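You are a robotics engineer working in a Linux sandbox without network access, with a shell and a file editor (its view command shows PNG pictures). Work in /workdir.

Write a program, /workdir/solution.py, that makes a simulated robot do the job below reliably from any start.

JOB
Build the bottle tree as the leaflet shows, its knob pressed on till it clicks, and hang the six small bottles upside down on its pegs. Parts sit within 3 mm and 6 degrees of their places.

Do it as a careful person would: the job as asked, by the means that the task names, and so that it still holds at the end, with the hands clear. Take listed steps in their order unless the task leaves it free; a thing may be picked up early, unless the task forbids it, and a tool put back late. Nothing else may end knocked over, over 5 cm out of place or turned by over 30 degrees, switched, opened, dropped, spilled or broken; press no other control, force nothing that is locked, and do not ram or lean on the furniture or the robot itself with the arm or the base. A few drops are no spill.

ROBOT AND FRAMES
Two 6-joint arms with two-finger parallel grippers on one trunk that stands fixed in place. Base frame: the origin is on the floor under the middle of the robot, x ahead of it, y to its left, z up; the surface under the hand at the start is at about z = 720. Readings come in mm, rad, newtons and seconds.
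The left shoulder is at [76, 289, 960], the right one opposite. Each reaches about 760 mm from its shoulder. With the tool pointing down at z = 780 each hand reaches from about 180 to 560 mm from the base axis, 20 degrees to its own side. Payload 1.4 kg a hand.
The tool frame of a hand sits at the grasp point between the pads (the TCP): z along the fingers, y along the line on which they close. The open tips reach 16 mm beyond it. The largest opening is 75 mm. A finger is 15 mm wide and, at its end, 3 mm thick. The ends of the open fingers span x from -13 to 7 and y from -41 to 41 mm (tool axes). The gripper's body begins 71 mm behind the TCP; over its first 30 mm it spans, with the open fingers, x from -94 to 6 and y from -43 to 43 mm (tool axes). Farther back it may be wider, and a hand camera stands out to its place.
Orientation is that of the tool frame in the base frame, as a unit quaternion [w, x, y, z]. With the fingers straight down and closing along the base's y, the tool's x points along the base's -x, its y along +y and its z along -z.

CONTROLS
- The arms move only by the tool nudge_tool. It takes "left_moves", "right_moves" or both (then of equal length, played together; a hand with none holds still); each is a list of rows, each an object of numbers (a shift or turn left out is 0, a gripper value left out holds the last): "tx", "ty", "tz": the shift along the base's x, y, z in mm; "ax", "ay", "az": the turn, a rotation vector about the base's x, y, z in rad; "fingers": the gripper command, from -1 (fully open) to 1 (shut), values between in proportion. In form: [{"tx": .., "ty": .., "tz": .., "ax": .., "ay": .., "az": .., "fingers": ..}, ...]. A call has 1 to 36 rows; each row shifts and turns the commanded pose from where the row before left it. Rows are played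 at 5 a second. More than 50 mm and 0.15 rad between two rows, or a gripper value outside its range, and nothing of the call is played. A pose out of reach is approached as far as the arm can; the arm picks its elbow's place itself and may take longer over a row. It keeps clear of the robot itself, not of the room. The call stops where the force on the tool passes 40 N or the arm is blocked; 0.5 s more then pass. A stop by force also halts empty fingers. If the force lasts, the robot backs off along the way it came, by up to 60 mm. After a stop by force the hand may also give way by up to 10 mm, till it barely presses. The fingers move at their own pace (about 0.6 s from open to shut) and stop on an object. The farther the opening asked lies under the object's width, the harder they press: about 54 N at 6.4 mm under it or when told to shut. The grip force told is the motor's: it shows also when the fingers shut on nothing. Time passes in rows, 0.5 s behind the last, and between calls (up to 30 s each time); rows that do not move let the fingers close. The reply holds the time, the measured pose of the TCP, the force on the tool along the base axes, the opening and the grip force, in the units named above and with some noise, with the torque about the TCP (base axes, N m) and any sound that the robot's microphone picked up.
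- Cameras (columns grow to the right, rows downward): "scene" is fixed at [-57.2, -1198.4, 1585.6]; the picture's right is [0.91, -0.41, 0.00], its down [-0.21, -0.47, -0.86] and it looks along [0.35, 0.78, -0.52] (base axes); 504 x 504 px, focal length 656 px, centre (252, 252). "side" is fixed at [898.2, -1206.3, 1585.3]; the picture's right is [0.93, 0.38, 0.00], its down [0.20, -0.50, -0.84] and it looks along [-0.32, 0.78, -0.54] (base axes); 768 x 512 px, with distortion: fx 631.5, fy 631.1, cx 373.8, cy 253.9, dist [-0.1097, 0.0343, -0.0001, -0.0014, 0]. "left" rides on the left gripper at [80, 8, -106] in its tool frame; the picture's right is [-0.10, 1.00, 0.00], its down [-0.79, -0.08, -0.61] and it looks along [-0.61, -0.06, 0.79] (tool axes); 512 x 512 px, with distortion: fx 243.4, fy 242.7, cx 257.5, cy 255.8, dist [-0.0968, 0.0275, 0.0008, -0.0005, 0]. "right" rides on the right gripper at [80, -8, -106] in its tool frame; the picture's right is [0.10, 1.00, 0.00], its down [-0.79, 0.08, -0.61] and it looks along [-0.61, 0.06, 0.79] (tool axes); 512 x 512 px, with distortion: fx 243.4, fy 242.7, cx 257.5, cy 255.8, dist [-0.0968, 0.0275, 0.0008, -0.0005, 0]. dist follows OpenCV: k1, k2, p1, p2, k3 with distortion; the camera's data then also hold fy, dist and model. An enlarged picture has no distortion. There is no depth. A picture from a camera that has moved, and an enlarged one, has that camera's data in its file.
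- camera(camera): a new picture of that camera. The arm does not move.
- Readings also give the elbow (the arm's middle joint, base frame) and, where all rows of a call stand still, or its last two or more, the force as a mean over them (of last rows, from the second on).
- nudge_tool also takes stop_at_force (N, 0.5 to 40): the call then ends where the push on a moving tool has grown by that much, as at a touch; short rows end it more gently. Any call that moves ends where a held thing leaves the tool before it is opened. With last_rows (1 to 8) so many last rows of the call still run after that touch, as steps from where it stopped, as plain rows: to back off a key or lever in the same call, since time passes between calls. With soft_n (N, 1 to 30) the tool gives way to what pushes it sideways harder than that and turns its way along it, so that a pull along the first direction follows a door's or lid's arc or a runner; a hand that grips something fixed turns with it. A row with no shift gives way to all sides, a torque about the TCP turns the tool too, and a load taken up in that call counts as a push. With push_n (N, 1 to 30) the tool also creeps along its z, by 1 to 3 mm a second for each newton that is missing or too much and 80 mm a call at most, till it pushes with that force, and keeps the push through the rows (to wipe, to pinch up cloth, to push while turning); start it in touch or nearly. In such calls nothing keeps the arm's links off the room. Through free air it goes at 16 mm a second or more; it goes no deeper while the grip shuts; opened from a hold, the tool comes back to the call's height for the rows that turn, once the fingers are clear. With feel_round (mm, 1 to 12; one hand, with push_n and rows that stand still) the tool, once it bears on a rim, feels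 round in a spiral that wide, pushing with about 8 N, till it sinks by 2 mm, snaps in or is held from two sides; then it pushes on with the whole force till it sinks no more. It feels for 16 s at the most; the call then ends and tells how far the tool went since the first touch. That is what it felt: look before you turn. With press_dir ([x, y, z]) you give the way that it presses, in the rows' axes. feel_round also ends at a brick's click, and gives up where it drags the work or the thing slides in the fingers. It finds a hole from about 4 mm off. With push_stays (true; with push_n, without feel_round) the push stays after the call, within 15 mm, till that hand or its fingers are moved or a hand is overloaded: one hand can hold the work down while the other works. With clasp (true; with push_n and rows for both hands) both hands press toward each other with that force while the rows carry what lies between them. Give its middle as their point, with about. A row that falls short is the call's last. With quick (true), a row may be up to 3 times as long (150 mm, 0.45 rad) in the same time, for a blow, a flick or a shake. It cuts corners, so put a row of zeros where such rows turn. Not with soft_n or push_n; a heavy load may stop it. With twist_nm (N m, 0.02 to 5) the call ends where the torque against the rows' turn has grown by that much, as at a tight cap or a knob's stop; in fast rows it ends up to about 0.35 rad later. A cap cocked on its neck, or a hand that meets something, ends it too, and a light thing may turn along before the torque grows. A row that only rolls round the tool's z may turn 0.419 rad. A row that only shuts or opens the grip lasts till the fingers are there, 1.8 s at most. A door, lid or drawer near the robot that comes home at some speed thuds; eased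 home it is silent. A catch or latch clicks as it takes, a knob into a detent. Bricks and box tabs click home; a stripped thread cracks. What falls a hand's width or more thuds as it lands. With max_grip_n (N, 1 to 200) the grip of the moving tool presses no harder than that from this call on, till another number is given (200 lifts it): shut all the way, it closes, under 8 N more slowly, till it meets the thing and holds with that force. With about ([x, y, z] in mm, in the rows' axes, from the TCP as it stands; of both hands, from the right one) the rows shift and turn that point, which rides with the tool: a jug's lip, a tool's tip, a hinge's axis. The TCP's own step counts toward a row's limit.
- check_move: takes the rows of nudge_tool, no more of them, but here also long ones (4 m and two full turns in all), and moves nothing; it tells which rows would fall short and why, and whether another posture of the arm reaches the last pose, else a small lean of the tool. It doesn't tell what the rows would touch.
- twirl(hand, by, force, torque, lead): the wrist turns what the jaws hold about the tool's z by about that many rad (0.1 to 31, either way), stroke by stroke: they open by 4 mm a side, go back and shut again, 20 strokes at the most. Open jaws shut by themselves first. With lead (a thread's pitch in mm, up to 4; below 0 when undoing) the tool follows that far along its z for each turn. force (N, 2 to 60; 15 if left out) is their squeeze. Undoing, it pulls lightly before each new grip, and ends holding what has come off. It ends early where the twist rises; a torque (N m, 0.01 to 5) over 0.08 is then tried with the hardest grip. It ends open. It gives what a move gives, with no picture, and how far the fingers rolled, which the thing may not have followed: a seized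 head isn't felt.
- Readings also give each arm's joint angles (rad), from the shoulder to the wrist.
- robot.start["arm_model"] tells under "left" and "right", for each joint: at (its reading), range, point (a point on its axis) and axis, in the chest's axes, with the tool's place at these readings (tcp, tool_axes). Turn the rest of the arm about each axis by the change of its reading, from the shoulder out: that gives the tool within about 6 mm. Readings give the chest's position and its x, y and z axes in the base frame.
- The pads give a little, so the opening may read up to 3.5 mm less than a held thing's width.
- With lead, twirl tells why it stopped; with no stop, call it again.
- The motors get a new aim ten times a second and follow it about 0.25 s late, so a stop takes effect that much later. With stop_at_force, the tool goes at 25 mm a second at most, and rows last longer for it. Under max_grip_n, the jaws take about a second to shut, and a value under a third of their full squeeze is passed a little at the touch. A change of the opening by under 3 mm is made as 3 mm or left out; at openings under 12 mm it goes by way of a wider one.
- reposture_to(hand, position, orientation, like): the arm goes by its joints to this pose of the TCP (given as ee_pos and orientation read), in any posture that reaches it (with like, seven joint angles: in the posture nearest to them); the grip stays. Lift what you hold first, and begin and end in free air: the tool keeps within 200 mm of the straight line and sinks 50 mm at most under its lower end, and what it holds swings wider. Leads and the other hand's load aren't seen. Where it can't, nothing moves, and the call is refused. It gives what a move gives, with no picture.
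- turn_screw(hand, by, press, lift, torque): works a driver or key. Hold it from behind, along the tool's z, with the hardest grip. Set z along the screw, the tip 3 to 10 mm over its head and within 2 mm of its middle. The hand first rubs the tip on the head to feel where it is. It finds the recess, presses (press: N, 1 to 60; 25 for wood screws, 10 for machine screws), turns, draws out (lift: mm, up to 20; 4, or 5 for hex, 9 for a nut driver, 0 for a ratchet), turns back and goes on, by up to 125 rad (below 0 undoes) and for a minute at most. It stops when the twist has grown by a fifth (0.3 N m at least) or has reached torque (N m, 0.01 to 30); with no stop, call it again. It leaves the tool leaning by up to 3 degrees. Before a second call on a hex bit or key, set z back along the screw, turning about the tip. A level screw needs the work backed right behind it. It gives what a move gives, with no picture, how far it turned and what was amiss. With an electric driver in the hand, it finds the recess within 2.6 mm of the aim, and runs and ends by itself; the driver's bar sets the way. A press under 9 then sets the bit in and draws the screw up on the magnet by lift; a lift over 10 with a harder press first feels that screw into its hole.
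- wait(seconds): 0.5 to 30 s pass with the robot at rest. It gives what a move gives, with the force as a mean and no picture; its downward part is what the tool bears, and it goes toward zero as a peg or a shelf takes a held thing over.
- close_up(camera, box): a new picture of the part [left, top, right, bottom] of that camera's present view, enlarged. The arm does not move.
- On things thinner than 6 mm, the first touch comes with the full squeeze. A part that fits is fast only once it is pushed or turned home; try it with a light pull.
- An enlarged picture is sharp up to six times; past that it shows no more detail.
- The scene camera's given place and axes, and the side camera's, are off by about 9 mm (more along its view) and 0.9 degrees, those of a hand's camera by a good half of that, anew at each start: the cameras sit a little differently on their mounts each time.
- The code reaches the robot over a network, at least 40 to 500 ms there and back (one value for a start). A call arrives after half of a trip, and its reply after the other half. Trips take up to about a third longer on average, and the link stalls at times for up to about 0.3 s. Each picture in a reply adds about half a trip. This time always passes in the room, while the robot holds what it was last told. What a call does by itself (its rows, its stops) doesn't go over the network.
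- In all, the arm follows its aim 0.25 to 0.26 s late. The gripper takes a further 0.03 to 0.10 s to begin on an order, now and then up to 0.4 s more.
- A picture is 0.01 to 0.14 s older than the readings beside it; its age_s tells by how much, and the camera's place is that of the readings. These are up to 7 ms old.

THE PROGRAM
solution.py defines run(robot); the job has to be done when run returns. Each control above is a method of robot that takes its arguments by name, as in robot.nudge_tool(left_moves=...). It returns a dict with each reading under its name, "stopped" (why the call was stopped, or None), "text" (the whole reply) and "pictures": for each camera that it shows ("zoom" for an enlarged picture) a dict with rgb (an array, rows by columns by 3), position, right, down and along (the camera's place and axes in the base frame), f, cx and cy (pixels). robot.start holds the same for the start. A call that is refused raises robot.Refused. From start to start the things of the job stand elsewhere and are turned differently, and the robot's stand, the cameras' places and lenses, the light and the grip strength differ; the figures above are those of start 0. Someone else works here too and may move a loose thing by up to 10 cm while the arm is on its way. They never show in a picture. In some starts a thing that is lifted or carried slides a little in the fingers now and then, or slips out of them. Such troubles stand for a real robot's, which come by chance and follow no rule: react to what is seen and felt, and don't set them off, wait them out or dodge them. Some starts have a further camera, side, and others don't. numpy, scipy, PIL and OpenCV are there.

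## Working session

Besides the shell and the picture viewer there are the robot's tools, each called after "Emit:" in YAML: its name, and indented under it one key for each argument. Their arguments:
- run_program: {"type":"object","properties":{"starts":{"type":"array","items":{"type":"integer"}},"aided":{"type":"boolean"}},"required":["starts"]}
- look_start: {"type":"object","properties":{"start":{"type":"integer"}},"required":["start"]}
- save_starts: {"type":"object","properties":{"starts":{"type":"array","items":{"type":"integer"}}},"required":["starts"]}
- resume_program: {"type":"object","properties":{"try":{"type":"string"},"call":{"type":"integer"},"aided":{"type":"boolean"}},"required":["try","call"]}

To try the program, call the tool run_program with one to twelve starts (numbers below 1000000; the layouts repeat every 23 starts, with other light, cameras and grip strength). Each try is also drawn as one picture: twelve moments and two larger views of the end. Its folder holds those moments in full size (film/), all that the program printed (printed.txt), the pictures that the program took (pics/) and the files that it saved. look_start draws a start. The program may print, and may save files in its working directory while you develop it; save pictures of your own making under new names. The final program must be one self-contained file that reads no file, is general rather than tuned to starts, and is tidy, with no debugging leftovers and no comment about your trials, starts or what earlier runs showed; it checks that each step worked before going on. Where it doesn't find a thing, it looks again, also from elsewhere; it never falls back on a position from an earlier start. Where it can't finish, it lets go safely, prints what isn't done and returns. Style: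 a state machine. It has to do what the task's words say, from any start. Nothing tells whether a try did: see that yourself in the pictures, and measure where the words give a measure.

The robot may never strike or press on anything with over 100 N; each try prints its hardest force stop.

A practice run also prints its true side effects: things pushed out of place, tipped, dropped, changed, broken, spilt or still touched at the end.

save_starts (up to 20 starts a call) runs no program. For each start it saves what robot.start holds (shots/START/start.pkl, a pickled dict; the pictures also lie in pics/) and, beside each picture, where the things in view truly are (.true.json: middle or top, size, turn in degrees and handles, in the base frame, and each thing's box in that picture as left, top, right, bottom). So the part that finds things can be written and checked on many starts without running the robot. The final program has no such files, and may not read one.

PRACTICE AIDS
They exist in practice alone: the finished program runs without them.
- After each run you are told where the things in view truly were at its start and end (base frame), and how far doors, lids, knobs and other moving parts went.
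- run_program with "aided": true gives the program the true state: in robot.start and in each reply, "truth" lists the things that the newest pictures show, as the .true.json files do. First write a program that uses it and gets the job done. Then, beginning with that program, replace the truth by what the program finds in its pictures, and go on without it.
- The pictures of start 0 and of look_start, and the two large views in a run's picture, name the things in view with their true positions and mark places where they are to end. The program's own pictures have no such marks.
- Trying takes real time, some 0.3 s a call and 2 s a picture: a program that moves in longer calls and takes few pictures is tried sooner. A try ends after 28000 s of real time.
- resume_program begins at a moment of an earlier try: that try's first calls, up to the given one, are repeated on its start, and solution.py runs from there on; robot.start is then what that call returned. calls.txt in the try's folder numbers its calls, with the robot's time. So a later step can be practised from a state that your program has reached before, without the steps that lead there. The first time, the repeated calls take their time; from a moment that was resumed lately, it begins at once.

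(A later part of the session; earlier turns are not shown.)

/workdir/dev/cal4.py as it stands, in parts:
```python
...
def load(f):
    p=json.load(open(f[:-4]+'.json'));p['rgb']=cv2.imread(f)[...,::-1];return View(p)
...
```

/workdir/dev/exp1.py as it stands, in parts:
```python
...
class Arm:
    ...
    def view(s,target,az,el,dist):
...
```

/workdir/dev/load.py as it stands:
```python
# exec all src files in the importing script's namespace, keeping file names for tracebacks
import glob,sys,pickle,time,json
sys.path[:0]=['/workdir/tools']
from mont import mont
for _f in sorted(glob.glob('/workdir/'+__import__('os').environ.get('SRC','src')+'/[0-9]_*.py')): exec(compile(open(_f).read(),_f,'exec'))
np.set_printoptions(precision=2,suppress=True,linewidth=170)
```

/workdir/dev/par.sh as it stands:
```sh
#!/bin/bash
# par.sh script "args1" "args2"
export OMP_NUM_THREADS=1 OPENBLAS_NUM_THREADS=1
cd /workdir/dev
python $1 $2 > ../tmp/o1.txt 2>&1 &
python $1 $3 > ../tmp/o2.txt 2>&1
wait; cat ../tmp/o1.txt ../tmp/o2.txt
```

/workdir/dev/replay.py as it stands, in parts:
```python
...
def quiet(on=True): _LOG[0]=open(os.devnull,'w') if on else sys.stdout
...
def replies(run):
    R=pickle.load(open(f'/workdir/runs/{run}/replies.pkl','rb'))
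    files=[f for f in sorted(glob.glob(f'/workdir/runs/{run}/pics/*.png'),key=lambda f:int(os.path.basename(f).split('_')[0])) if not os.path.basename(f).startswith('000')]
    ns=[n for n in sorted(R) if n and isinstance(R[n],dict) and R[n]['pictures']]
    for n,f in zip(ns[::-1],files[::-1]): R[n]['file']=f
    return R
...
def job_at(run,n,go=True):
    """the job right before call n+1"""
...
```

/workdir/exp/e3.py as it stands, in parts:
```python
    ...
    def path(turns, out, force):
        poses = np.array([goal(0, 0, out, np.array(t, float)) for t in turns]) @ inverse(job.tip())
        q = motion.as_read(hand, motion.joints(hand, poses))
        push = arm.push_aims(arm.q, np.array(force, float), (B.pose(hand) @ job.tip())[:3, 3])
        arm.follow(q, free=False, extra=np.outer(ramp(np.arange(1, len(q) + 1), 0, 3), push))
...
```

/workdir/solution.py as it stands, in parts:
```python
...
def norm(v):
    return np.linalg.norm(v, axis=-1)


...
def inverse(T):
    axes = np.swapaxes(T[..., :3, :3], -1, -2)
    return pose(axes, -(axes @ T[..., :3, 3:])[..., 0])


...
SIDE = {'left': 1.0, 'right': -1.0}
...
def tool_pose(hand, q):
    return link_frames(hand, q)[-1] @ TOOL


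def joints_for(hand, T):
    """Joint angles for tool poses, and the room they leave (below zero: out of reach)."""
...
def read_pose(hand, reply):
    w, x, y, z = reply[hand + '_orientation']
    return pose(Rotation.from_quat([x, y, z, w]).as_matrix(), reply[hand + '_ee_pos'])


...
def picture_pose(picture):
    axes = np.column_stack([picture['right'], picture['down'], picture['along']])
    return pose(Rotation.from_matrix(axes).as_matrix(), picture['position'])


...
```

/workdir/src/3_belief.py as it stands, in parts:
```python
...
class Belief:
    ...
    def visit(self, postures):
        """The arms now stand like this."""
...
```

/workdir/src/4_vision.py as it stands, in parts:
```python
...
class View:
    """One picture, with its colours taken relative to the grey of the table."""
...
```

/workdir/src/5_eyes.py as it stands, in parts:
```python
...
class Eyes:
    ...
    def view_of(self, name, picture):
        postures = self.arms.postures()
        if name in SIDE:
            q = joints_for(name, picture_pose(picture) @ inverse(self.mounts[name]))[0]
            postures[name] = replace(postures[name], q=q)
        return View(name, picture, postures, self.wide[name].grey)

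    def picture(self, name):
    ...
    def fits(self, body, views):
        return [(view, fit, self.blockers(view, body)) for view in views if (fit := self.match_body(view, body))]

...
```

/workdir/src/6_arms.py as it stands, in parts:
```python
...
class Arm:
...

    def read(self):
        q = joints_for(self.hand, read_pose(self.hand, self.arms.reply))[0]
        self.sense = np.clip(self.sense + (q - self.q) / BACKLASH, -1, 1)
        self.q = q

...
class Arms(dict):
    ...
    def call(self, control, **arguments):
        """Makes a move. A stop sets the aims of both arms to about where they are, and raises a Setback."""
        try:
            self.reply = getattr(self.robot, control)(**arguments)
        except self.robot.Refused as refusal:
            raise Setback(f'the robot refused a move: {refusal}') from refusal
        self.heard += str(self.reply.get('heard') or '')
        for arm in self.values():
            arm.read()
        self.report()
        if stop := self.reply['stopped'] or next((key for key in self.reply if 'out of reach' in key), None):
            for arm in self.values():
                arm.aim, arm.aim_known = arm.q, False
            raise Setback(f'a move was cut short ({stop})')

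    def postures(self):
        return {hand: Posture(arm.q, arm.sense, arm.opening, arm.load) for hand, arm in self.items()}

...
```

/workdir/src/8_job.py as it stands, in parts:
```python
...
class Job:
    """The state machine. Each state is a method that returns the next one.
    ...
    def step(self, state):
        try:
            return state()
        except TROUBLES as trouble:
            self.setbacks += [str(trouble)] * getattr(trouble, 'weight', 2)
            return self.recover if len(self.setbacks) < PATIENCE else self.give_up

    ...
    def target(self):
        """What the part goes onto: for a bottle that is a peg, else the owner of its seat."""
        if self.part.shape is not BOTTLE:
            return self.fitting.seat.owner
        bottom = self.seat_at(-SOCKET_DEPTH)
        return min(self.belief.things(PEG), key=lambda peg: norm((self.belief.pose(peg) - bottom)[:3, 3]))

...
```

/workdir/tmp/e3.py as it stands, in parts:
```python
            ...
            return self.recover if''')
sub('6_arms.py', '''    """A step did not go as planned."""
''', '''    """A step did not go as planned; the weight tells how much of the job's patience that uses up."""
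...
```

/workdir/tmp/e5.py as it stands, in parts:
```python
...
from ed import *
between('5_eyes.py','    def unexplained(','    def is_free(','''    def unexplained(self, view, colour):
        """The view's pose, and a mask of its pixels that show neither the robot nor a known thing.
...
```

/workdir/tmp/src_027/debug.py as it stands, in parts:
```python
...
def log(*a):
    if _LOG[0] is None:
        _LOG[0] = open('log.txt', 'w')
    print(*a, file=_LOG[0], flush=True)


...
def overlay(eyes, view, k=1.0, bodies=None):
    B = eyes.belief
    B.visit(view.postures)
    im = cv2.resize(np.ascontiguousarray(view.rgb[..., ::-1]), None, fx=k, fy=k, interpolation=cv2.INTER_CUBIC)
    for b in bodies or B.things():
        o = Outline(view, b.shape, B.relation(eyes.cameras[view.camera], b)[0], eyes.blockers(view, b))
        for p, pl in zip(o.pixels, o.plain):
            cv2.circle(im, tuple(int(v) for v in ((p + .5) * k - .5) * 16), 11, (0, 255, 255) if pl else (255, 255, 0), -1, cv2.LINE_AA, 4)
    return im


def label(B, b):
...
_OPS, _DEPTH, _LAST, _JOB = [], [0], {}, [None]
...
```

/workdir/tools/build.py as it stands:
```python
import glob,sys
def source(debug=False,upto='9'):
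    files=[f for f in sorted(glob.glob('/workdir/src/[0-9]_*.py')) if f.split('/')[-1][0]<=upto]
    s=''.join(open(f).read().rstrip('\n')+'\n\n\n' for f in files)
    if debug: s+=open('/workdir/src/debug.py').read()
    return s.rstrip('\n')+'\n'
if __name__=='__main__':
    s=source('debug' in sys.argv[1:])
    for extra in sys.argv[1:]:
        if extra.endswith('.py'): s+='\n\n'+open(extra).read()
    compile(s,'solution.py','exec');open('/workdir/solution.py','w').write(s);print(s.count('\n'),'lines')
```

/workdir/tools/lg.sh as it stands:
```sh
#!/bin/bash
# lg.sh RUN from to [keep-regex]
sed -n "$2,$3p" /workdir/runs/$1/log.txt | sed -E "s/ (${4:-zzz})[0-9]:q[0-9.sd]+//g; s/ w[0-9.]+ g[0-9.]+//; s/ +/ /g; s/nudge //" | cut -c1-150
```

```bash
cd /workdir/dev; export OMP_NUM_THREADS=1 OPENBLAS_NUM_THREADS=1 && cat > /tmp/c.py <<'EOF'
import sys; sys.path.insert(0,'/workdir/dev')
from replay import *
np.set_printoptions(precision=2,linewidth=200,suppress=True)
A=[];B=[];C=[];W=[];ST=[];E=[]
for run in sorted(glob.glob('/workdir/runs/02[67]_*')):
    R=pickle.load(open(run+'/replies.pkl','rb'));last=R[0]
    st={int(l.split('@')[1].split()[0]):l.split()[1] for l in open(run+'/log.txt') if l.startswith('==')}
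    M={h:inverse(read_pose(h,R[0]))@picture_pose(R[0]['pictures'][h]) for h in SIDE}
    Q=lambda h,r:joints_for(h,read_pose(h,r))[0]
    prev=last;pq={};s='begin'
    for n in sorted(R)[1:]:
        r=R[n];s=st.get(n-1,s)
        if not isinstance(r,dict): continue
        if 'left_ee_pos' in r:
            for h in SIDE:
                if h+'_moves' not in r['call'][1] and r['call'][0]=='nudge_tool' and 'call' in last:
                    if h in pq: C.append(Q(h,r)-pq[h])
                    if h+'_moves' in last['call'][1]: E.append(Q(h,r)-Q(h,last))
            prev,last,pq=last,r,{};continue
        h=r['call'][1]['camera']
        if h in SIDE and 'call' in last:
            (p,)=r['pictures'].values();q=joints_for(h,picture_pose(p)@inverse(M[h]))[0]
            if h in pq: B.append(q-pq[h])
            elif h+'_moves' in last['call'][1]:
                A.append(q-Q(h,last));W.append(Q(h,last)-Q(h,prev));ST.append((s,len(last['call'][1][h+'_moves']),norm((tool_pose(h,q)-read_pose(h,last))[:3,3])))
            pq[h]=q
A,B,C,W,E=[np.array(x)*1000 for x in (A,B,C,W,E)]
print('reply->pic rms',len(A),A.std(0),'along way',(A*np.sign(W)).mean(0),'mean',A.mean(0))
print('pic->pic rms',len(B),B.std(0));print('pic->next reply (idle) rms',len(C),C.std(0));print('reply->next reply (idle)',len(E),E.std(0))
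import collections
G=collections.defaultdict(list)
for k,(s,n,d) in enumerate(ST): G[s,'2' if n<3 else '<9' if n<9 else 'long'].append(k)
for g,k in sorted(G.items()): print(g,len(k),'mm',np.percentile([ST[i][2] for i in k],[50,90,100]),'along',(A*np.sign(W))[k].mean(0),'sd',A[k].std(0))
print(R[18]['pictures'])
EOF
python /tmp/c.py
```

```text
reply->pic rms 2663 [0.8  1.73 2.91 5.24 2.51 2.95] along way [0.06 0.05 0.26 1.82 0.62 0.89] mean [ 0.    0.06 -0.42 -1.09 -0.2   0.14]
pic->pic rms 223 [0.51 0.65 1.29 3.   1.34 2.23]
pic->next reply (idle) rms 462 [1.38 1.44 1.48 1.61 1.51 1.48]
reply->next reply (idle) 489 [ 1.48  1.62  2.11  7.23  5.85 10.12]
('approach', '<9') 224 mm [0.76 1.45 4.49] along [0.01 0.37 0.35 2.62 0.56 0.65] sd [0.76 2.15 3.61 3.68 1.99 1.8 ]
('approach', 'long') 224 mm [1.55 3.89 9.59] along [0.04 0.31 1.35 1.05 1.26 1.2 ] sd [0.82 2.17 3.81 7.4  3.6  4.68]
('check', '<9') 224 mm [0.94 1.56 2.66] along [ 0.28 -0.07  0.56  3.63  0.94  0.86] sd [0.92 1.52 2.43 2.94 2.16 1.82]
('enter', '2') 314 mm [0.43 0.72 2.25] along [-0.05 -0.39 -0.5  -0.46  0.48  1.56] sd [0.75 1.79 2.96 2.86 2.14 2.76]
('enter', '<9') 286 mm [0.43 0.79 1.94] along [0.04 0.08 0.07 0.79 0.2  0.19] sd [0.75 1.78 2.93 3.35 1.75 1.46]
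('fetch', '<9') 232 mm [0.86 1.64 3.16] along [ 0.05 -0.02  0.89  2.08  0.31  0.37] sd [0.83 1.38 2.52 3.61 1.9  1.63]
('fetch', 'long') 226 mm [2.3  4.13 7.46] along [0.07 0.09 0.5  7.23 1.61 2.4 ] sd [0.92 1.33 2.52 6.05 3.34 4.06]
('hand_over', '<9') 96 mm [0.65 1.29 1.82] along [0.11 0.31 0.41 2.3  0.55 1.32] sd [0.75 1.61 2.17 4.89 2.16 3.41]
('hand_over', 'long') 96 mm [1.17 2.85 5.22] along [-0.11  0.57  0.45  3.28  0.15  2.75] sd [0.88 1.74 2.29 5.54 3.67 4.48]
('inspect', '<9') 1 mm [1.21 1.21 1.21] along [ 1.44 -0.37 -0.78  1.72  9.32 13.04] sd [0. 0. 0. 0. 0. 0.]
('inspect', 'long') 16 mm [1.38 1.94 2.56] along [ 0.45 -0.11  0.37  4.77  3.29 10.88] sd [1.63 1.95 1.68 2.97 4.69 6.55]
('press', '2') 489 mm [0.39 0.62 0.99] along [ 0.04 -0.11 -0.39 -0.56 -0.13 -0.57] sd [0.71 1.5  2.3  2.6  1.75 1.5 ]
('press', '<9') 7 mm [0.43 0.69 0.84] along [-0.45  0.29 -0.25 -0.54  0.11 -0.2 ] sd [0.61 0.91 1.88 1.95 1.65 1.28]
('put_down', '<9') 2 mm [1.65 1.72 1.73] along [ 0.58  2.01 -0.72  1.68  1.8   0.65] sd [0.41 0.99 2.58 1.68 1.99 1.03]
('put_down', 'long') 2 mm [2.77 3.85 4.12] along [ 0.46 -0.22 -2.73  6.34  0.35 -0.22] sd [ 0.39  0.57  2.9  10.45  0.02  0.22]
('survey', '<9') 1 mm [2.02 2.02 2.02] along [ 0.21 -1.14 -1.45  6.12  9.97 12.85] sd [0. 0. 0. 0. 0. 0.]
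('survey', 'long') 16 mm [2.18 2.46 2.69] along [0.48 0.45 1.07 7.02 8.51 4.2 ] sd [1.11 1.43 2.13 2.54 2.28 2.14]
('turn', '<9') 138 mm [0.86 1.47 2.56] along [0.06 0.3  0.4  2.77 0.23 0.77] sd [0.74 1.83 3.4  4.26 1.7  1.66]
('turn', 'long') 69 mm [1.8  2.82 4.68] along [ 0.18 -0.05  0.79  2.27  2.01  1.76] sd [0.76 2.24 3.9  6.63 3.21 3.4 ]
{'left': {'position': array([257.4, 334.1, 901.6]), 'right': array([-0.7 ,  0.71,  0.07]), 'down': array([0.28, 0.19, 0.94]), 'along': array([ 0.66,  0.68, -0.34]), 'f': 243.4, 'cx': 257.5, 'cy': 255.8, 'fy': 242.7, 'dist': array([-0.1 ,  0.03,  0.  , -0.  ,  0.  ]), 'model': 'radial', 'age_s': 0.031}}
```

```bash
cd /workdir && export OMP_NUM_THREADS=1 OPENBLAS_NUM_THREADS=1 && python - <<'EOF'
import sys
sys.path.insert(0,'tools'); from ed import *
sub('5_eyes.py',
'''        postures = self.arms.postures()
        if name in SIDE:
            q = joints_for(name, picture_pose(picture) @ inverse(self.mounts[name]))[0]
            postures[name] = replace(postures[name], q=q)
        return View(name, picture, postures, self.wide[name].grey)
''','''        """A hand's picture is also the newest reading of its arm, which goes on settling after a move."""
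        if name in SIDE:
            self.arms[name].read(picture_pose(picture) @ inverse(self.mounts[name]))
        return View(name, picture, self.arms.postures(), self.wide[name].grey)
''')
sub('6_arms.py',
'''    def read(self):
        q = joints_for(self.hand, read_pose(self.hand, self.arms.reply))[0]
''','''    def read(self, tool):
        q = joints_for(self.hand, tool)[0]
''',
'''        for arm in self.values():
            arm.read()
''','''        for hand, arm in self.items():
            arm.read(read_pose(hand, self.reply))
''')
sub('debug.py',
'''    B = eyes.belief
    B.visit(view.postures)
''','''    B = eyes.belief
    saved = dict(B.__dict__)
    B.cov, B.errors = B.cov.copy(), {h: e.copy() for h, e in B.errors.items()}
    B.terms, B.joints, B.tools = {}, {}, {}
    _DEPTH[0] += 1
    B.visit(view.postures)
    _DEPTH[0] -= 1
''',
'''cv2.LINE_AA, 4)
    return im
''','''cv2.LINE_AA, 4)
    B.__dict__.update(saved)
    return im
''')
EOF
grep -n "self\.q\b\|arm\.q\b" src/6_arms.py src/8_job.py | cut -c1-150; (cd dev && python t_smoke.py 2>&1 | grep -c Traceback); cp -r src tmp/src_028; python tools/build.py debug exp/r.py
```

```text
src/6_arms.py:53:        self.q = joints_for(hand, read_pose(hand, arms.reply))[0]
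src/6_arms.py:54:        self.aim, self.aim_known = self.q, False
src/6_arms.py:68:        self.sense = np.clip(self.sense + (q - self.q) / BACKLASH, -1, 1)
src/6_arms.py:69:        self.q = q
src/6_arms.py:76:        return self.droop_here * np.exp(-np.abs(q - self.q).max() / 0.3)
src/6_arms.py:102:        way = np.clip((path[min(2, len(path) - 1)] - self.q) / 0.001, -1, 1)
src/6_arms.py:103:        aims = [self.aims_for(self.q, 0.8 * way)]
src/6_arms.py:104:        for before, q, more in zip([self.q, *path], path, np.broadcast_to(extra, np.shape(path))):
src/6_arms.py:107:        far = np.abs(path - self.q).max() > 0.05
src/6_arms.py:110:        if free and np.abs(path[-1] - self.q).max() > ASTRAY:
src/6_arms.py:114:            short = np.clip(path[-1] - self.q, -0.02, 0.02) * (np.abs(way) == 1)
src/6_arms.py:123:        self.play(np.linspace(self.aim, self.aims_for(self.q, 0), 3)[1:])
src/6_arms.py:167:                arm.aim, arm.aim_known = arm.q, False
src/6_arms.py:171:        return {hand: Posture(arm.q, arm.sense, arm.opening, arm.load) for hand, arm in self.items()}
src/8_job.py:250:                    arm.follow(paced(hand, [arm.q, stance(hand, *lookout)], BRISK))
src/8_job.py:556:                arm.jump_to(arm.q)
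0
2959 lines
```

Emit:
run_program:
  starts: [246,247,249,250,251,252,253,257]

```text
start 246: the program ran to its end; ended at 956 s after 659 calls; force stops 0; side effects: none; picture: runs/028_start246/film.png
truly, at the start (base frame, mm): bottle tree foot middle [477.0, -14.0, 785.0], turned -93.0 degrees; upper tier middle [650.0, 220.0, 768.0], turned 37.0 degrees; draining peg middle [445.0, 296.0, 785.0], turned -74.0 degrees; small sauce bottle middle [445.0, -236.0, 800.0], turned -86.0 degrees; draining peg middle [493.0, 310.0, 785.0], turned -74.0 degrees; small sauce bottle middle [659.0, -174.0, 800.0], turned 79.0 degrees; draining peg middle [459.0, 248.0, 785.0], turned -74.0 degrees; small sauce bottle middle [592.0, -254.0, 800.0], turned 15.0 degrees; draining peg middle [507.0, 262.0, 785.0], turned -74.0 degrees; small sauce bottle middle [733.0, -288.0, 800.0], turned -48.0 degrees; draining peg middle [472.0, 200.0, 785.0], turned -74.0 degrees; small sauce bottle middle [474.0, -338.0, 800.0], turned -147.0 degrees; draining peg middle [520.0, 214.0, 785.0], turned -74.0 degrees; small sauce bottle middle [654.0, -389.0, 800.0], turned -67.0 degrees; top knob middle [562.0, 414.0, 738.0], turned 178.0 degrees; peg holder middle [483.0, 255.0, 740.0], turned -74.0 degrees
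truly, at the end (base frame, mm): bottle tree foot middle [467.0, -11.0, 785.0], turned 96.0 degrees; upper tier middle [474.0, -20.0, 878.0], turned -143.0 degrees; small sauce bottle middle [570.0, -1.0, 853.0], turned 131.0 degrees; small sauce bottle middle [425.0, -106.0, 853.0], turned 108.0 degrees; small sauce bottle middle [407.0, 73.0, 853.0], turned -10.0 degrees; small sauce bottle middle [364.0, -24.0, 955.0], turned 106.0 degrees; small sauce bottle middle [528.0, -95.0, 956.0], turned -152.0 degrees; small sauce bottle middle [506.0, 84.0, 956.0], turned 18.0 degrees; top knob middle [467.0, -11.0, 933.0], turned -42.0 degrees; peg holder middle [482.0, 253.0, 740.0], turned -74.0 degrees
The bottle tree is built and the six bottles hang on it.
calls 659 t 955 cpu 79 {'survey': 1, 'turn': 4, 'fetch': 14, 'enter': 14, 'regrip': 0, 'put_down': 0, 'check': 14} []

start 247: the program ran to its end; ended at 963 s after 662 calls; force stops 0; side effects: none; picture: runs/028_start247/film.png
truly, at the start (base frame, mm): bottle tree foot middle [388.0, -39.0, 785.0], turned -179.0 degrees; upper tier middle [592.0, 178.0, 768.0], turned 88.0 degrees; draining peg middle [314.0, 254.0, 785.0], turned -92.0 degrees; small sauce bottle middle [351.0, -335.0, 800.0], turned 74.0 degrees; draining peg middle [364.0, 252.0, 785.0], turned -92.0 degrees; small sauce bottle middle [435.0, -409.0, 800.0], turned -29.0 degrees; draining peg middle [312.0, 204.0, 785.0], turned -92.0 degrees; small sauce bottle middle [653.0, -464.0, 800.0], turned -58.0 degrees; draining peg middle [362.0, 202.0, 785.0], turned -92.0 degrees; small sauce bottle middle [463.0, -312.0, 800.0], turned 178.0 degrees; draining peg middle [311.0, 154.0, 785.0], turned -92.0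 degrees; small sauce bottle middle [330.0, -463.0, 800.0], turned -54.0 degrees; draining peg middle [361.0, 152.0, 785.0], turned -92.0 degrees; small sauce bottle middle [682.0, -163.0, 800.0], turned -158.0 degrees; top knob middle [452.0, 376.0, 738.0], turned -155.0 degrees; peg holder middle [337.0, 203.0, 740.0], turned -92.0 degrees
truly, at the end (base frame, mm): bottle tree foot middle [394.0, -45.0, 785.0], turned -147.0 degrees; upper tier middle [383.0, -45.0, 878.0], turned 93.0 degrees; small sauce bottle middle [347.0, -138.0, 853.0], turned 152.0 degrees; small sauce bottle middle [450.0, -132.0, 955.0], turned -114.0 degrees; small sauce bottle middle [291.0, -50.0, 955.0], turned 85.0 degrees; small sauce bottle middle [498.0, -40.0, 853.0], turned -104.0 degrees; small sauce bottle middle [442.0, 47.0, 955.0], turned -37.0 degrees; small sauce bottle middle [338.0, 42.0, 853.0], turned -85.0 degrees; top knob middle [394.0, -45.0, 933.0], turned 178.0 degrees; peg holder middle [338.0, 203.0, 740.0], turned -93.0 degrees
The bottle tree is built and the six bottles hang on it.
calls 662 t 962 cpu 80 {'survey': 1, 'turn': 2, 'fetch': 14, 'enter': 14, 'regrip': 0, 'put_down': 0, 'check': 14} []

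start 249: the program ran to its end; ended at 893 s after 677 calls; force stops 0; side effects: none; picture: runs/028_start249/film.png
truly, at the start (base frame, mm): bottle tree foot middle [461.0, -38.0, 785.0], turned -91.0 degrees; upper tier middle [607.0, 209.0, 768.0], turned -52.0 degrees; draining peg middle [431.0, 317.0, 785.0], turned -118.0 degrees; small sauce bottle middle [456.0, -502.0, 800.0], turned 65.0 degrees; draining peg middle [475.0, 294.0, 785.0], turned -118.0 degrees; small sauce bottle middle [377.0, -395.0, 800.0], turned -85.0 degrees; draining peg middle [408.0, 273.0, 785.0], turned -118.0 degrees; small sauce bottle middle [378.0, -303.0, 800.0], turned 73.0 degrees; draining peg middle [452.0, 250.0, 785.0], turned -118.0 degrees; small sauce bottle middle [531.0, -297.0, 800.0], turned -91.0 degrees; draining peg middle [385.0, 228.0, 785.0], turned -118.0 degrees; small sauce bottle middle [457.0, -266.0, 800.0], turned -92.0 degrees; draining peg middle [429.0, 205.0, 785.0], turned -118.0 degrees; small sauce bottle middle [610.0, -376.0, 800.0], turned -154.0 degrees; top knob middle [540.0, 391.0, 738.0], turned 61.0 degrees; peg holder middle [430.0, 261.0, 740.0], turned -118.0 degrees
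truly, at the end (base frame, mm): bottle tree foot middle [467.0, -50.0, 785.0], turned 88.0 degrees; upper tier middle [456.0, -49.0, 878.0], turned 89.0 degrees; small sauce bottle middle [521.0, 38.0, 956.0], turned -164.0 degrees; small sauce bottle middle [517.0, -140.0, 956.0], turned 117.0 degrees; small sauce bottle middle [418.0, 42.0, 853.0], turned -109.0 degrees; small sauce bottle middle [570.0, -53.0, 853.0], turned 45.0 degrees; small sauce bottle middle [412.0, -138.0, 853.0], turned -68.0 degrees; small sauce bottle middle [363.0, -46.0, 955.0], turned -68.0 degrees; top knob middle [467.0, -50.0, 933.0], turned -179.0 degrees; peg holder middle [430.0, 261.0, 740.0], turned -118.0 degrees
The bottle tree is built and the six bottles hang on it.
calls 677 t 893 cpu 88 {'survey': 2, 'turn': 3, 'fetch': 15, 'enter': 14, 'regrip': 0, 'put_down': 0, 'check': 14} ['the upper tier is not where it was']

start 250: the program ran to its end; ended at 1387 s after 753 calls; force stops 0; side effects: none; picture: runs/028_start250/film.png
truly, at the start (base frame, mm): bottle tree foot middle [539.0, -102.0, 785.0], turned -104.0 degrees; upper tier middle [540.0, 157.0, 768.0], turned -106.0 degrees; draining peg middle [381.0, 236.0, 785.0], turned -100.0 degrees; small sauce bottle middle [699.0, -384.0, 800.0], turned -9.0 degrees; draining peg middle [430.0, 227.0, 785.0], turned -100.0 degrees; small sauce bottle middle [446.0, -312.0, 800.0], turned -139.0 degrees; draining peg middle [372.0, 187.0, 785.0], turned -100.0 degrees; small sauce bottle middle [444.0, -420.0, 800.0], turned 150.0 degrees; draining peg middle [421.0, 178.0, 785.0], turned -100.0 degrees; small sauce bottle middle [559.0, -447.0, 800.0], turned -117.0 degrees; draining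 peg middle [363.0, 137.0, 785.0], turned -100.0 degrees; small sauce bottle middle [356.0, -356.0, 800.0], turned -22.0 degrees; draining peg middle [412.0, 129.0, 785.0], turned -100.0 degrees; small sauce bottle middle [521.0, -558.0, 800.0], turned 81.0 degrees; top knob middle [342.0, 28.0, 738.0], turned 4.0 degrees; peg holder middle [396.0, 182.0, 740.0], turned -100.0 degrees
truly, at the end (base frame, mm): bottle tree foot middle [509.0, -81.0, 785.0], turned -10.0 degrees; upper tier middle [511.0, -70.0, 878.0], turned -9.0 degrees; small sauce bottle middle [606.0, -44.0, 853.0], turned 131.0 degrees; small sauce bottle middle [492.0, -183.0, 853.0], turned -13.0 degrees; small sauce bottle middle [590.0, -146.0, 955.0], turned -79.0 degrees; small sauce bottle middle [412.0, -118.0, 955.0], turned 177.0 degrees; small sauce bottle middle [429.0, -14.0, 853.0], turned 66.0 degrees; small sauce bottle middle [525.0, 22.0, 955.0], turned -26.0 degrees; top knob middle [509.0, -81.0, 933.0], turned 70.0 degrees; peg holder middle [397.0, 182.0, 740.0], turned -100.0 degrees
The bottle tree is built and the six bottles hang on it.
calls 753 t 1372 cpu 88 {'survey': 3, 'turn': 5, 'fetch': 14, 'enter': 14, 'regrip': 0, 'put_down': 0, 'check': 14} ['the peg is not where it was', 'a part is no longer on the tree']

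start 251: the program ran to its end; ended at 1106 s after 669 calls; force stops 0; side effects: none; picture: runs/028_start251/film.png
truly, at the start (base frame, mm): bottle tree foot middle [523.0, -14.0, 785.0], turned -83.0 degrees; upper tier middle [579.0, 221.0, 768.0], turned -26.0 degrees; draining peg middle [359.0, 344.0, 785.0], turned -82.0 degrees; small sauce bottle middle [506.0, -365.0, 800.0], turned -82.0 degrees; draining peg middle [409.0, 351.0, 785.0], turned -82.0 degrees; small sauce bottle middle [739.0, -202.0, 800.0], turned 158.0 degrees; draining peg middle [366.0, 295.0, 785.0], turned -82.0 degrees; small sauce bottle middle [386.0, -404.0, 800.0], turned -37.0 degrees; draining peg middle [416.0, 301.0, 785.0], turned -82.0 degrees; small sauce bottle middle [645.0, -212.0, 800.0], turned -107.0 degrees; draining peg middle [373.0, 245.0, 785.0], turned -82.0 degrees; small sauce bottle middle [502.0, -229.0, 800.0], turned -27.0 degrees; draining peg middle [422.0, 252.0, 785.0], turned -82.0 degrees; small sauce bottle middle [401.0, -298.0, 800.0], turned 107.0 degrees; top knob middle [623.0, 349.0, 738.0], turned 10.0 degrees; peg holder middle [391.0, 298.0, 740.0], turned -82.0 degrees
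truly, at the end (base frame, mm): bottle tree foot middle [504.0, -19.0, 785.0], turned 101.0 degrees; upper tier middle [493.0, -21.0, 878.0], turned 102.0 degrees; small sauce bottle middle [573.0, -96.0, 955.0], turned 168.0 degrees; small sauce bottle middle [436.0, 59.0, 853.0], turned -3.0 degrees; small sauce bottle middle [536.0, 79.0, 955.0], turned 147.0 degrees; small sauce bottle middle [470.0, -117.0, 853.0], turned -78.0 degrees; small sauce bottle middle [606.0, 1.0, 853.0], turned 179.0 degrees; small sauce bottle middle [402.0, -41.0, 955.0], turned -31.0 degrees; top knob middle [504.0, -19.0, 933.0], turned 172.0 degrees; peg holder middle [394.0, 298.0, 740.0], turned -82.0 degrees
The bottle tree is built and the six bottles hang on it.
calls 669 t 1104 cpu 83 {'survey': 1, 'turn': 4, 'fetch': 14, 'enter': 14, 'regrip': 0, 'put_down': 0, 'check': 14} []

start 252: the program ran to its end; ended at 1050 s after 654 calls; force stops 0; side effects: none; picture: runs/028_start252/film.png
truly, at the start (base frame, mm): bottle tree foot middle [468.0, 64.0, 785.0], turned 86.0 degrees; upper tier middle [455.0, 340.0, 768.0], turned -179.0 degrees; draining peg middle [288.0, 376.0, 785.0], turned -84.0 degrees; small sauce bottle middle [368.0, -373.0, 800.0], turned -49.0 degrees; draining peg middle [338.0, 381.0, 785.0], turned -84.0 degrees; small sauce bottle middle [589.0, -150.0, 800.0], turned 33.0 degrees; draining peg middle [293.0, 326.0, 785.0], turned -84.0 degrees; small sauce bottle middle [410.0, -279.0, 800.0], turned -16.0 degrees; draining peg middle [343.0, 331.0, 785.0], turned -84.0 degrees; small sauce bottle middle [272.0, 5.0, 800.0], turned -102.0 degrees; draining peg middle [298.0, 276.0, 785.0], turned -84.0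 degrees; small sauce bottle middle [597.0, -332.0, 800.0], turned -168.0 degrees; draining peg middle [348.0, 281.0, 785.0], turned -84.0 degrees; small sauce bottle middle [632.0, -441.0, 800.0], turned -133.0 degrees; top knob middle [640.0, 450.0, 738.0], turned 46.0 degrees; peg holder middle [318.0, 328.0, 740.0], turned -84.0 degrees
truly, at the end (base frame, mm): bottle tree foot middle [462.0, 54.0, 785.0], turned -132.0 degrees; upper tier middle [471.0, 47.0, 878.0], turned -132.0 degrees; small sauce bottle middle [539.0, -15.0, 956.0], turned 27.0 degrees; small sauce bottle middle [440.0, -47.0, 853.0], turned -52.0 degrees; small sauce bottle middle [561.0, 86.0, 853.0], turned 106.0 degrees; small sauce bottle middle [385.0, 124.0, 853.0], turned -140.0 degrees; small sauce bottle middle [364.0, 23.0, 956.0], turned -77.0 degrees; small sauce bottle middle [485.0, 155.0, 956.0], turned 160.0 degrees; top knob middle [462.0, 54.0, 933.0], turned 139.0 degrees; peg holder middle [322.0, 329.0, 740.0], turned -85.0 degrees
The bottle tree is built and the six bottles hang on it.
calls 654 t 1048 cpu 75 {'survey': 2, 'turn': 4, 'fetch': 15, 'enter': 14, 'regrip': 0, 'put_down': 0, 'check': 14} ['the upper tier is not where it was']

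start 253: the program ran to its end; ended at 1015 s after 719 calls; force stops 0; side effects: none; picture: runs/028_start253/film.png
truly, at the start (base frame, mm): bottle tree foot middle [429.0, -71.0, 785.0], turned -94.0 degrees; upper tier middle [678.0, 439.0, 768.0], turned 0.0 degrees; draining peg middle [327.0, 248.0, 785.0], turned -89.0 degrees; small sauce bottle middle [641.0, -126.0, 800.0], turned 43.0 degrees; draining peg middle [377.0, 249.0, 785.0], turned -89.0 degrees; small sauce bottle middle [473.0, -391.0, 800.0], turned 170.0 degrees; draining peg middle [328.0, 198.0, 785.0], turned -89.0 degrees; small sauce bottle middle [674.0, -347.0, 800.0], turned 139.0 degrees; draining peg middle [378.0, 199.0, 785.0], turned -89.0 degrees; small sauce bottle middle [395.0, -287.0, 800.0], turned 154.0 degrees; draining peg middle [329.0, 148.0, 785.0], turned -89.0 degrees; small sauce bottle middle [489.0, -278.0, 800.0], turned -141.0 degrees; draining peg middle [379.0, 149.0, 785.0], turned -89.0 degrees; small sauce bottle middle [618.0, -531.0, 800.0], turned 17.0 degrees; top knob middle [648.0, 152.0, 738.0], turned 50.0 degrees; peg holder middle [353.0, 199.0, 740.0], turned -89.0 degrees
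truly, at the end (base frame, mm): bottle tree foot middle [430.0, -71.0, 785.0], turned 93.0 degrees; upper tier middle [419.0, -71.0, 878.0], turned 94.0 degrees; small sauce bottle middle [534.0, -65.0, 853.0], turned 175.0 degrees; small sauce bottle middle [327.0, -77.0, 955.0], turned -110.0 degrees; small sauce bottle middle [478.0, 21.0, 956.0], turned -60.0 degrees; small sauce bottle middle [373.0, 16.0, 853.0], turned -131.0 degrees; small sauce bottle middle [383.0, -163.0, 853.0], turned -110.0 degrees; small sauce bottle middle [486.0, -158.0, 956.0], turned -20.0 degrees; top knob middle [430.0, -71.0, 933.0], turned -156.0 degrees; peg holder middle [354.0, 198.0, 740.0], turned -88.0 degrees
The bottle tree is built and the six bottles hang on it.
calls 719 t 1014 cpu 92 {'survey': 3, 'turn': 6, 'fetch': 17, 'enter': 14, 'regrip': 0, 'put_down': 1, 'check': 14} ['the upper tier is not where it was', 'a move was cut short (stopped in row 7 (righ']

start 257: the program ran to its end; ended at 970 s after 649 calls; force stops 0; side effects: none; picture: runs/028_start257/film.png
truly, at the start (base frame, mm): bottle tree foot middle [453.0, -14.0, 785.0], turned -179.0 degrees; upper tier middle [487.0, 266.0, 768.0], turned 165.0 degrees; draining peg middle [306.0, 266.0, 785.0], turned -95.0 degrees; small sauce bottle middle [466.0, -332.0, 800.0], turned -110.0 degrees; draining peg middle [356.0, 261.0, 785.0], turned -95.0 degrees; small sauce bottle middle [765.0, -338.0, 800.0], turned 100.0 degrees; draining peg middle [301.0, 216.0, 785.0], turned -95.0 degrees; small sauce bottle middle [382.0, -416.0, 800.0], turned -43.0 degrees; draining peg middle [351.0, 211.0, 785.0], turned -95.0 degrees; small sauce bottle middle [588.0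, -209.0, 800.0], turned 56.0 degrees; draining peg middle [297.0, 166.0, 785.0], turned -95.0 degrees; small sauce bottle middle [740.0, -215.0, 800.0], turned -85.0 degrees; draining peg middle [347.0, 161.0, 785.0], turned -95.0 degrees; small sauce bottle middle [486.0, -470.0, 800.0], turned 96.0 degrees; top knob middle [532.0, 381.0, 738.0], turned 101.0 degrees; peg holder middle [326.0, 213.0, 740.0], turned -95.0 degrees
truly, at the end (base frame, mm): bottle tree foot middle [455.0, -35.0, 785.0], turned -32.0 degrees; upper tier middle [461.0, -25.0, 878.0], turned -31.0 degrees; small sauce bottle middle [352.0, -31.0, 956.0], turned -93.0 degrees; small sauce bottle middle [405.0, 56.0, 853.0], turned 27.0 degrees; small sauce bottle middle [506.0, -125.0, 956.0], turned -26.0 degrees; small sauce bottle middle [401.0, -123.0, 853.0], turned 138.0 degrees; small sauce bottle middle [559.0, -37.0, 853.0], turned -147.0 degrees; small sauce bottle middle [508.0, 51.0, 957.0], turned 144.0 degrees; top knob middle [455.0, -35.0, 933.0], turned -170.0 degrees; peg holder middle [326.0, 212.0, 740.0], turned -95.0 degrees
The bottle tree is built and the six bottles hang on it.
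calls 649 t 970 cpu 78 {'survey': 1, 'turn': 3, 'fetch': 14, 'enter': 14, 'regrip': 0, 'put_down': 0, 'check': 14} []
```

```bash
cd /workdir; python tools/build.py && time dev/par.sh t_same.py 028_start250 028_start253; for s in 250 253 249 252; do echo "--- $s"; grep -n "SETBACK\|== put_down\|  find" runs/028_start$s/log.txt | tail -n +11 | cut -c1-200; done
```

```text
2656 lines
The bottle tree is built and the six bottles hang on it.
028_start250 753 of 753 worst 0 70s
The bottle tree is built and the six bottles hang on it.
028_start253 719 of 719 worst 0 72s
--- 250
825:  !! SETBACK the peg is not where it was
1171:  !! SETBACK a part is no longer on the tree
--- 253
26:  !! SETBACK the upper tier is not where it was
32:  find tier0 True [701.8 521.8 720. ] yaw 86 up 1.00
803:  !! SETBACK a move was cut short (stopped in row 7 (right hand): the held thing left the tool; the commanded pose is now the measured one)
817:  find bott1 True [ 701.7 -344.4  750.6] yaw 107 up -0.04
834:== put_down @532 t749 cpu74 
--- 249
26:  !! SETBACK the upper tier is not where it was
32:  find tier0 True [615.7 283.6 720. ] yaw 48 up 1.00
--- 252
26:  !! SETBACK the upper tier is not where it was
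32:  find tier0 True [462. 288. 720.] yaw 29 up 1.00
real	1m12.890s
user	2m20.224s
sys	0m0.975s
```

```bash
cd /workdir && tools/lg.sh 028_start250 812 860 | cut -c1-230; echo ...; tools/lg.sh 028_start250 1158 1195 | cut -c1-160; python - <<'EOF'
import glob,re,numpy as np
for b in ('025','026','027','028'):
    pecks=[];ent=[];calls=[]
    for f in glob.glob(f'/workdir/runs/{b}_*/log.txt'):
        L=open(f).read().split('== ')
        for s in L:
            if s.startswith('enter'):
                calls.append(len(re.findall(r'#\d+ t\d+',s)));pecks.append(1+s.count('look scene'))
                m=re.findall(r'miss \[([^\]]*)\]',s)[-1].split();ent.append(np.hypot(float(m[0]),float(m[1])))
    print(b,len(pecks),'moves/enter %.1f'%np.mean(calls),'repeats',np.bincount(pecks)[1:],'entry miss',np.percentile(ent,[50,90,100]).round(1))
EOF
```

```text
 #509 t927 r1 p[ 360.6 -98.2 1042.2] F[ 0.6 -0.5 0.4]
 #510 t930 r7 p[ 328.3 -157.5 1063. ] F[ 1.3 2.8 -4.3]
== choose @510 t930 cpu61 
== approach @510 t930 cpu61 left bott1
 #511 t934 r18 p[ 311.9 -320.5 1025. ] F[-2.2 2.6 -4.1]
 #512 t942 l32 p[610.6 92.3 977.2] F[-10.2 2.5 -3.9]
 #513 look left f243 foot0:q0.93 tier0:q0.83 bott1:q0.76d3 knob0:q0.91 peg4:q0.85s15
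 miss [ 0. 0.6 116.3 0.5 0.5 -0.2] sd [0.8 0.5 0.4]
 #514 t945 l6 p[608.7 84.5 961.2] F[11.7 -0.7 0.1]
 #518 look right f1415 foot0:q0.96 tier0:q0.82s15 peg2:q0.85s31 peg3:q0.58s17 peg4:q0.48s24 peg5:q0.00
 #518 look scene f4154 tier0:q0.79 knob0:q1.00 peg2:q0.92s32 peg3:q0.95s17 peg4:q1.00 peg5:q0.19 bott1:q0.95s24
 #518 look side f3750 foot0:q0.77 tier0:q0.84 peg2:q0.73s16 bott1:q0.90
 #518 look left f1276 bott1:q0.91
 !! SETBACK the peg is not where it was
== recover @518 t945 cpu62 
 miss [ 1.7 4.8 97.5 0.1 -0.6 0.3] sd [23. 4. 3.1]
 #519 t951 l5 p[610.3 93.9 973.2] F[-9.8 0.1 -5.7]
== choose @519 t951 cpu62 
== survey @519 t951 cpu62 
 confirm foot0 True
 confirm peg5 None
 confirm foot0 True
== choose @523 t951 cpu64 
== approach @523 t951 cpu64 left bott1
 #524 t958 l4 p[611.8 94.3 978.3] F[-12.1 0.5 -4.7]
 #525 look left f243 foot0:q0.95 tier0:q0.83 bott1:q0.85 knob0:q0.88 peg4:q0.87s10
 miss [ -4.3 0.4 115.3 0.5 -0.2 0.4] sd [1.1 0.4 0.3]
 #526 t961 l6 p[609.3 79.8 962.1] F[-0.1 0.9 0.5]
 #530 look right f1426 foot0:q0.99 tier0:q0.83s22 peg2:q0.87s25 peg3:q0.88s21 peg4:q0.44s13
 #530 look scene f4154 tier0:q0.82 knob0:q1.00 peg2:q0.94s9 peg3:q0.95 peg4:q1.00 peg5:q0.39 bott1:q0.96s13
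 #530 look side f3750 foot0:q0.75 tier0:q0.77 knob0:q0.00 peg2:q0.76 peg5:q1.00s14 bott1:q0.77
 #530 look left f651 foot0:q0.98 tier0:q0.91 peg4:q0.85 peg5:q1.00s12 bott1:q0.90
== enter @530 t961 cpu65 
 #531 t967 l2 p[609.5 79.3 962.8] F[ 1.5 0.7 -2.1]
 #532 t969 l2 p[609.2 77.6 963. ] F[-0.6 0.8 -2.2]
 trim [ 0.1 0.4 3.5 -0.2 0.3 -0.6] -> [ 0.3 0.2 2.2 0.5 0.5 -1.6]
 #533 look left f651 foot0:q0.99 tier0:q0.87 peg4:q0.87 peg5:q1.00s10 bott1:q0.93
 miss [ 0.1 0.2 95.5 0.6 0.5 -1.7] sd [0.4 0.2 0.2]
 #534 t972 l6 p[607. 68.2 950.7] F[11.3 -2.4 -1.1]
 miss [ 2.4 0.7 80.2 0.7 0.4 -1.5] sd [0.6 0.6 0.6]
 #535 look left f614 foot0:q0.99 tier0:q0.75 peg4:q0.92 peg5:q1.00s35 bott1:q0.93
 miss [ 0.6 1. 78.9 0.7 -0.5 -0.4] sd [0.7 0.2 0.4]
== feed @535 t972 cpu65 
 #536 t975 l4 p[607.9 64.3 948.6] F[-9.4 2.1 -2.8]
 miss [ 2.8 -1. 75.3 0.1 -0.4 -0.4] sd [0.8 0.4 0.5]
 #537 t977 l5 p[604.9 60.8 940.7] F[ 9.6 -0.6 -0.6]
 miss [ 1.6 0.2 66.4 0.3 -0.3 0. ] sd [0.8 0.6 0.6]
 #538 t979 l5 p[601.3 50.4 925.6] F[ 9.6 -1.4 -1. ]
 miss [ 3.3 0.9 47.8 0.4 -0.5 0.1] sd [0.9 0.8 0.8]
...
 #738 look scene f692 foot0:q0.84 hold0:q0.99 tier0:q0.90 knob0:q0.97
== inspect @738 t1367 cpu83 
 #739 t1372 l12 p[ 291.6 341.4 1019.3] F[ 3.6 -0.2 1.9]
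 confirm foot0 True
 confirm tier0 True
 confirm knob0 True
 confirm bott0 True
 confirm bott1 True
 settled bott2 [ 0.3 1.2 -1.5 -0.1 -0.4 0.2]
 confirm bott2 True
 confirm bott3 True
 confirm bott4 True
 confirm bott5 False
 !! SETBACK a part is no longer on the tree
== recover @743 t1372 cpu85 
== choose @743 t1372 cpu85 
 #744 look scene f692 foot0:q0.86 hold0:q0.99 tier0:q0.92 knob0:q1.00
== survey @744 t1372 cpu85 
 confirm foot0 True
 confirm tier0 True
 confirm bott5 True
== choose @748 t1372 cpu86 
 #749 look scene f692 foot0:q0.86 hold0:q0.99 tier0:q0.92 knob0:q1.00
== inspect @749 t1372 cpu86 
 confirm foot0 True
 confirm tier0 True
 confirm knob0 True
 confirm bott0 True
 confirm bott1 True
 confirm bott2 True
 confirm bott3 True
 confirm bott4 True
 confirm bott5 True
025 99 moves/enter 4.9 repeats [89  6  4] entry miss [0.9 2.7 4.6]
026 112 moves/enter 6.0 repeats [96 10  0  6] entry miss [0.8 2.5 4.7]
027 112 moves/enter 4.3 repeats [108   3   1] entry miss [0.9 2.4 3.4]
028 112 moves/enter 4.4 repeats [105   3   2   2] entry miss [0.9 2.5 3.6]
```

```bash
cd /workdir && export OMP_NUM_THREADS=1 OPENBLAS_NUM_THREADS=1 && cat > dev/v1.py <<'EOF'
from replay import *
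quiet()
run,n=sys.argv[1],int(sys.argv[2])
old=Job.look_at_entry;got=[]
def f(s,all_round=False):
    v=old(s,all_round);got[:]=[overlay(s.eyes,x,k=500/x.size[0])[:500,:500] for x in v];print([(x.camera,[(round(f.quality,2),round(f.weight)) for _,f,_ in s.eyes.fits(s.target(),[x])]) for x in v]);return v
Job.look_at_entry=f
J,r=job_at(run,n)
cv2.imwrite('/workdir/tmp/v1.png',np.vstack([np.hstack(got[:2]),np.hstack(got[2:4])]))
EOF
cd dev && python v1.py 028_start250 518
```

```text
Traceback (most recent call last):
  File "/workdir/dev/v1.py", line 9, in <module>
    cv2.imwrite('/workdir/tmp/v1.png',np.vstack([np.hstack(got[:2]),np.hstack(got[2:4])]))
                                                 ~~~~~~~~~^^^^^^^^^
ValueError: need at least one array to concatenate
```

View /workdir/tmp/v1.png

```text
The path /workdir/tmp/v1.png does not exist. Please provide a valid path.
```

```bash
cd /workdir/dev && export OMP_NUM_THREADS=1 OPENBLAS_NUM_THREADS=1 && python - <<'EOF'
s=open('v1.py').read()
s=s.replace("J,r=job_at(run,n)\n","""J,r=job_at(run,n-1,go=False);r.until=n;st=getattr(J,J.debug_state)
try:
    while 1: st=J.step(st)
except Done: pass
""")
open('v1.py','w').write(s)
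EOF
python v1.py 028_start250 518
```

```text
[('right', [(np.float64(0.0), 16)]), ('scene', [(np.float64(0.2), 29)]), ('side', []), ('left', [])]Traceback (most recent call last):
  File "/workdir/dev/v1.py", line 12, in <module>
    cv2.imwrite('/workdir/tmp/v1.png',np.vstack([np.hstack(got[:2]),np.hstack(got[2:4])]))
                                                                    ~~~~~~~~~^^^^^^^^^^
    return _nx.concatenate(arrs, 1, dtype=dtype, casting=casting)
           ~~~~~~~~~~~~~~~^^^^^^^^^^^^^^^^^^^^^^^^^^^^^^^^^^^^^^^
ValueError: all the input array dimensions except for the concatenation axis must match exactly, but along dimension 0, the array at index 0 has size 333 and the array at index 1 has size 500
```

View /workdir/tmp/v1.png

```text
The path /workdir/tmp/v1.png does not exist. Please provide a valid path.
```

```bash
cd /workdir/dev && export OMP_NUM_THREADS=1 OPENBLAS_NUM_THREADS=1 && sed -i 's|overlay(s.eyes,x,k=500/x.size\[0\])\[:500,:500\]|cv2.resize(overlay(s.eyes,x),(560,560))|' v1.py && python v1.py 028_start250 518
```

```text
[('right', [(np.float64(0.0), 16)]), ('scene', [(np.float64(0.2), 29)]), ('side', []), ('left', [])]
```

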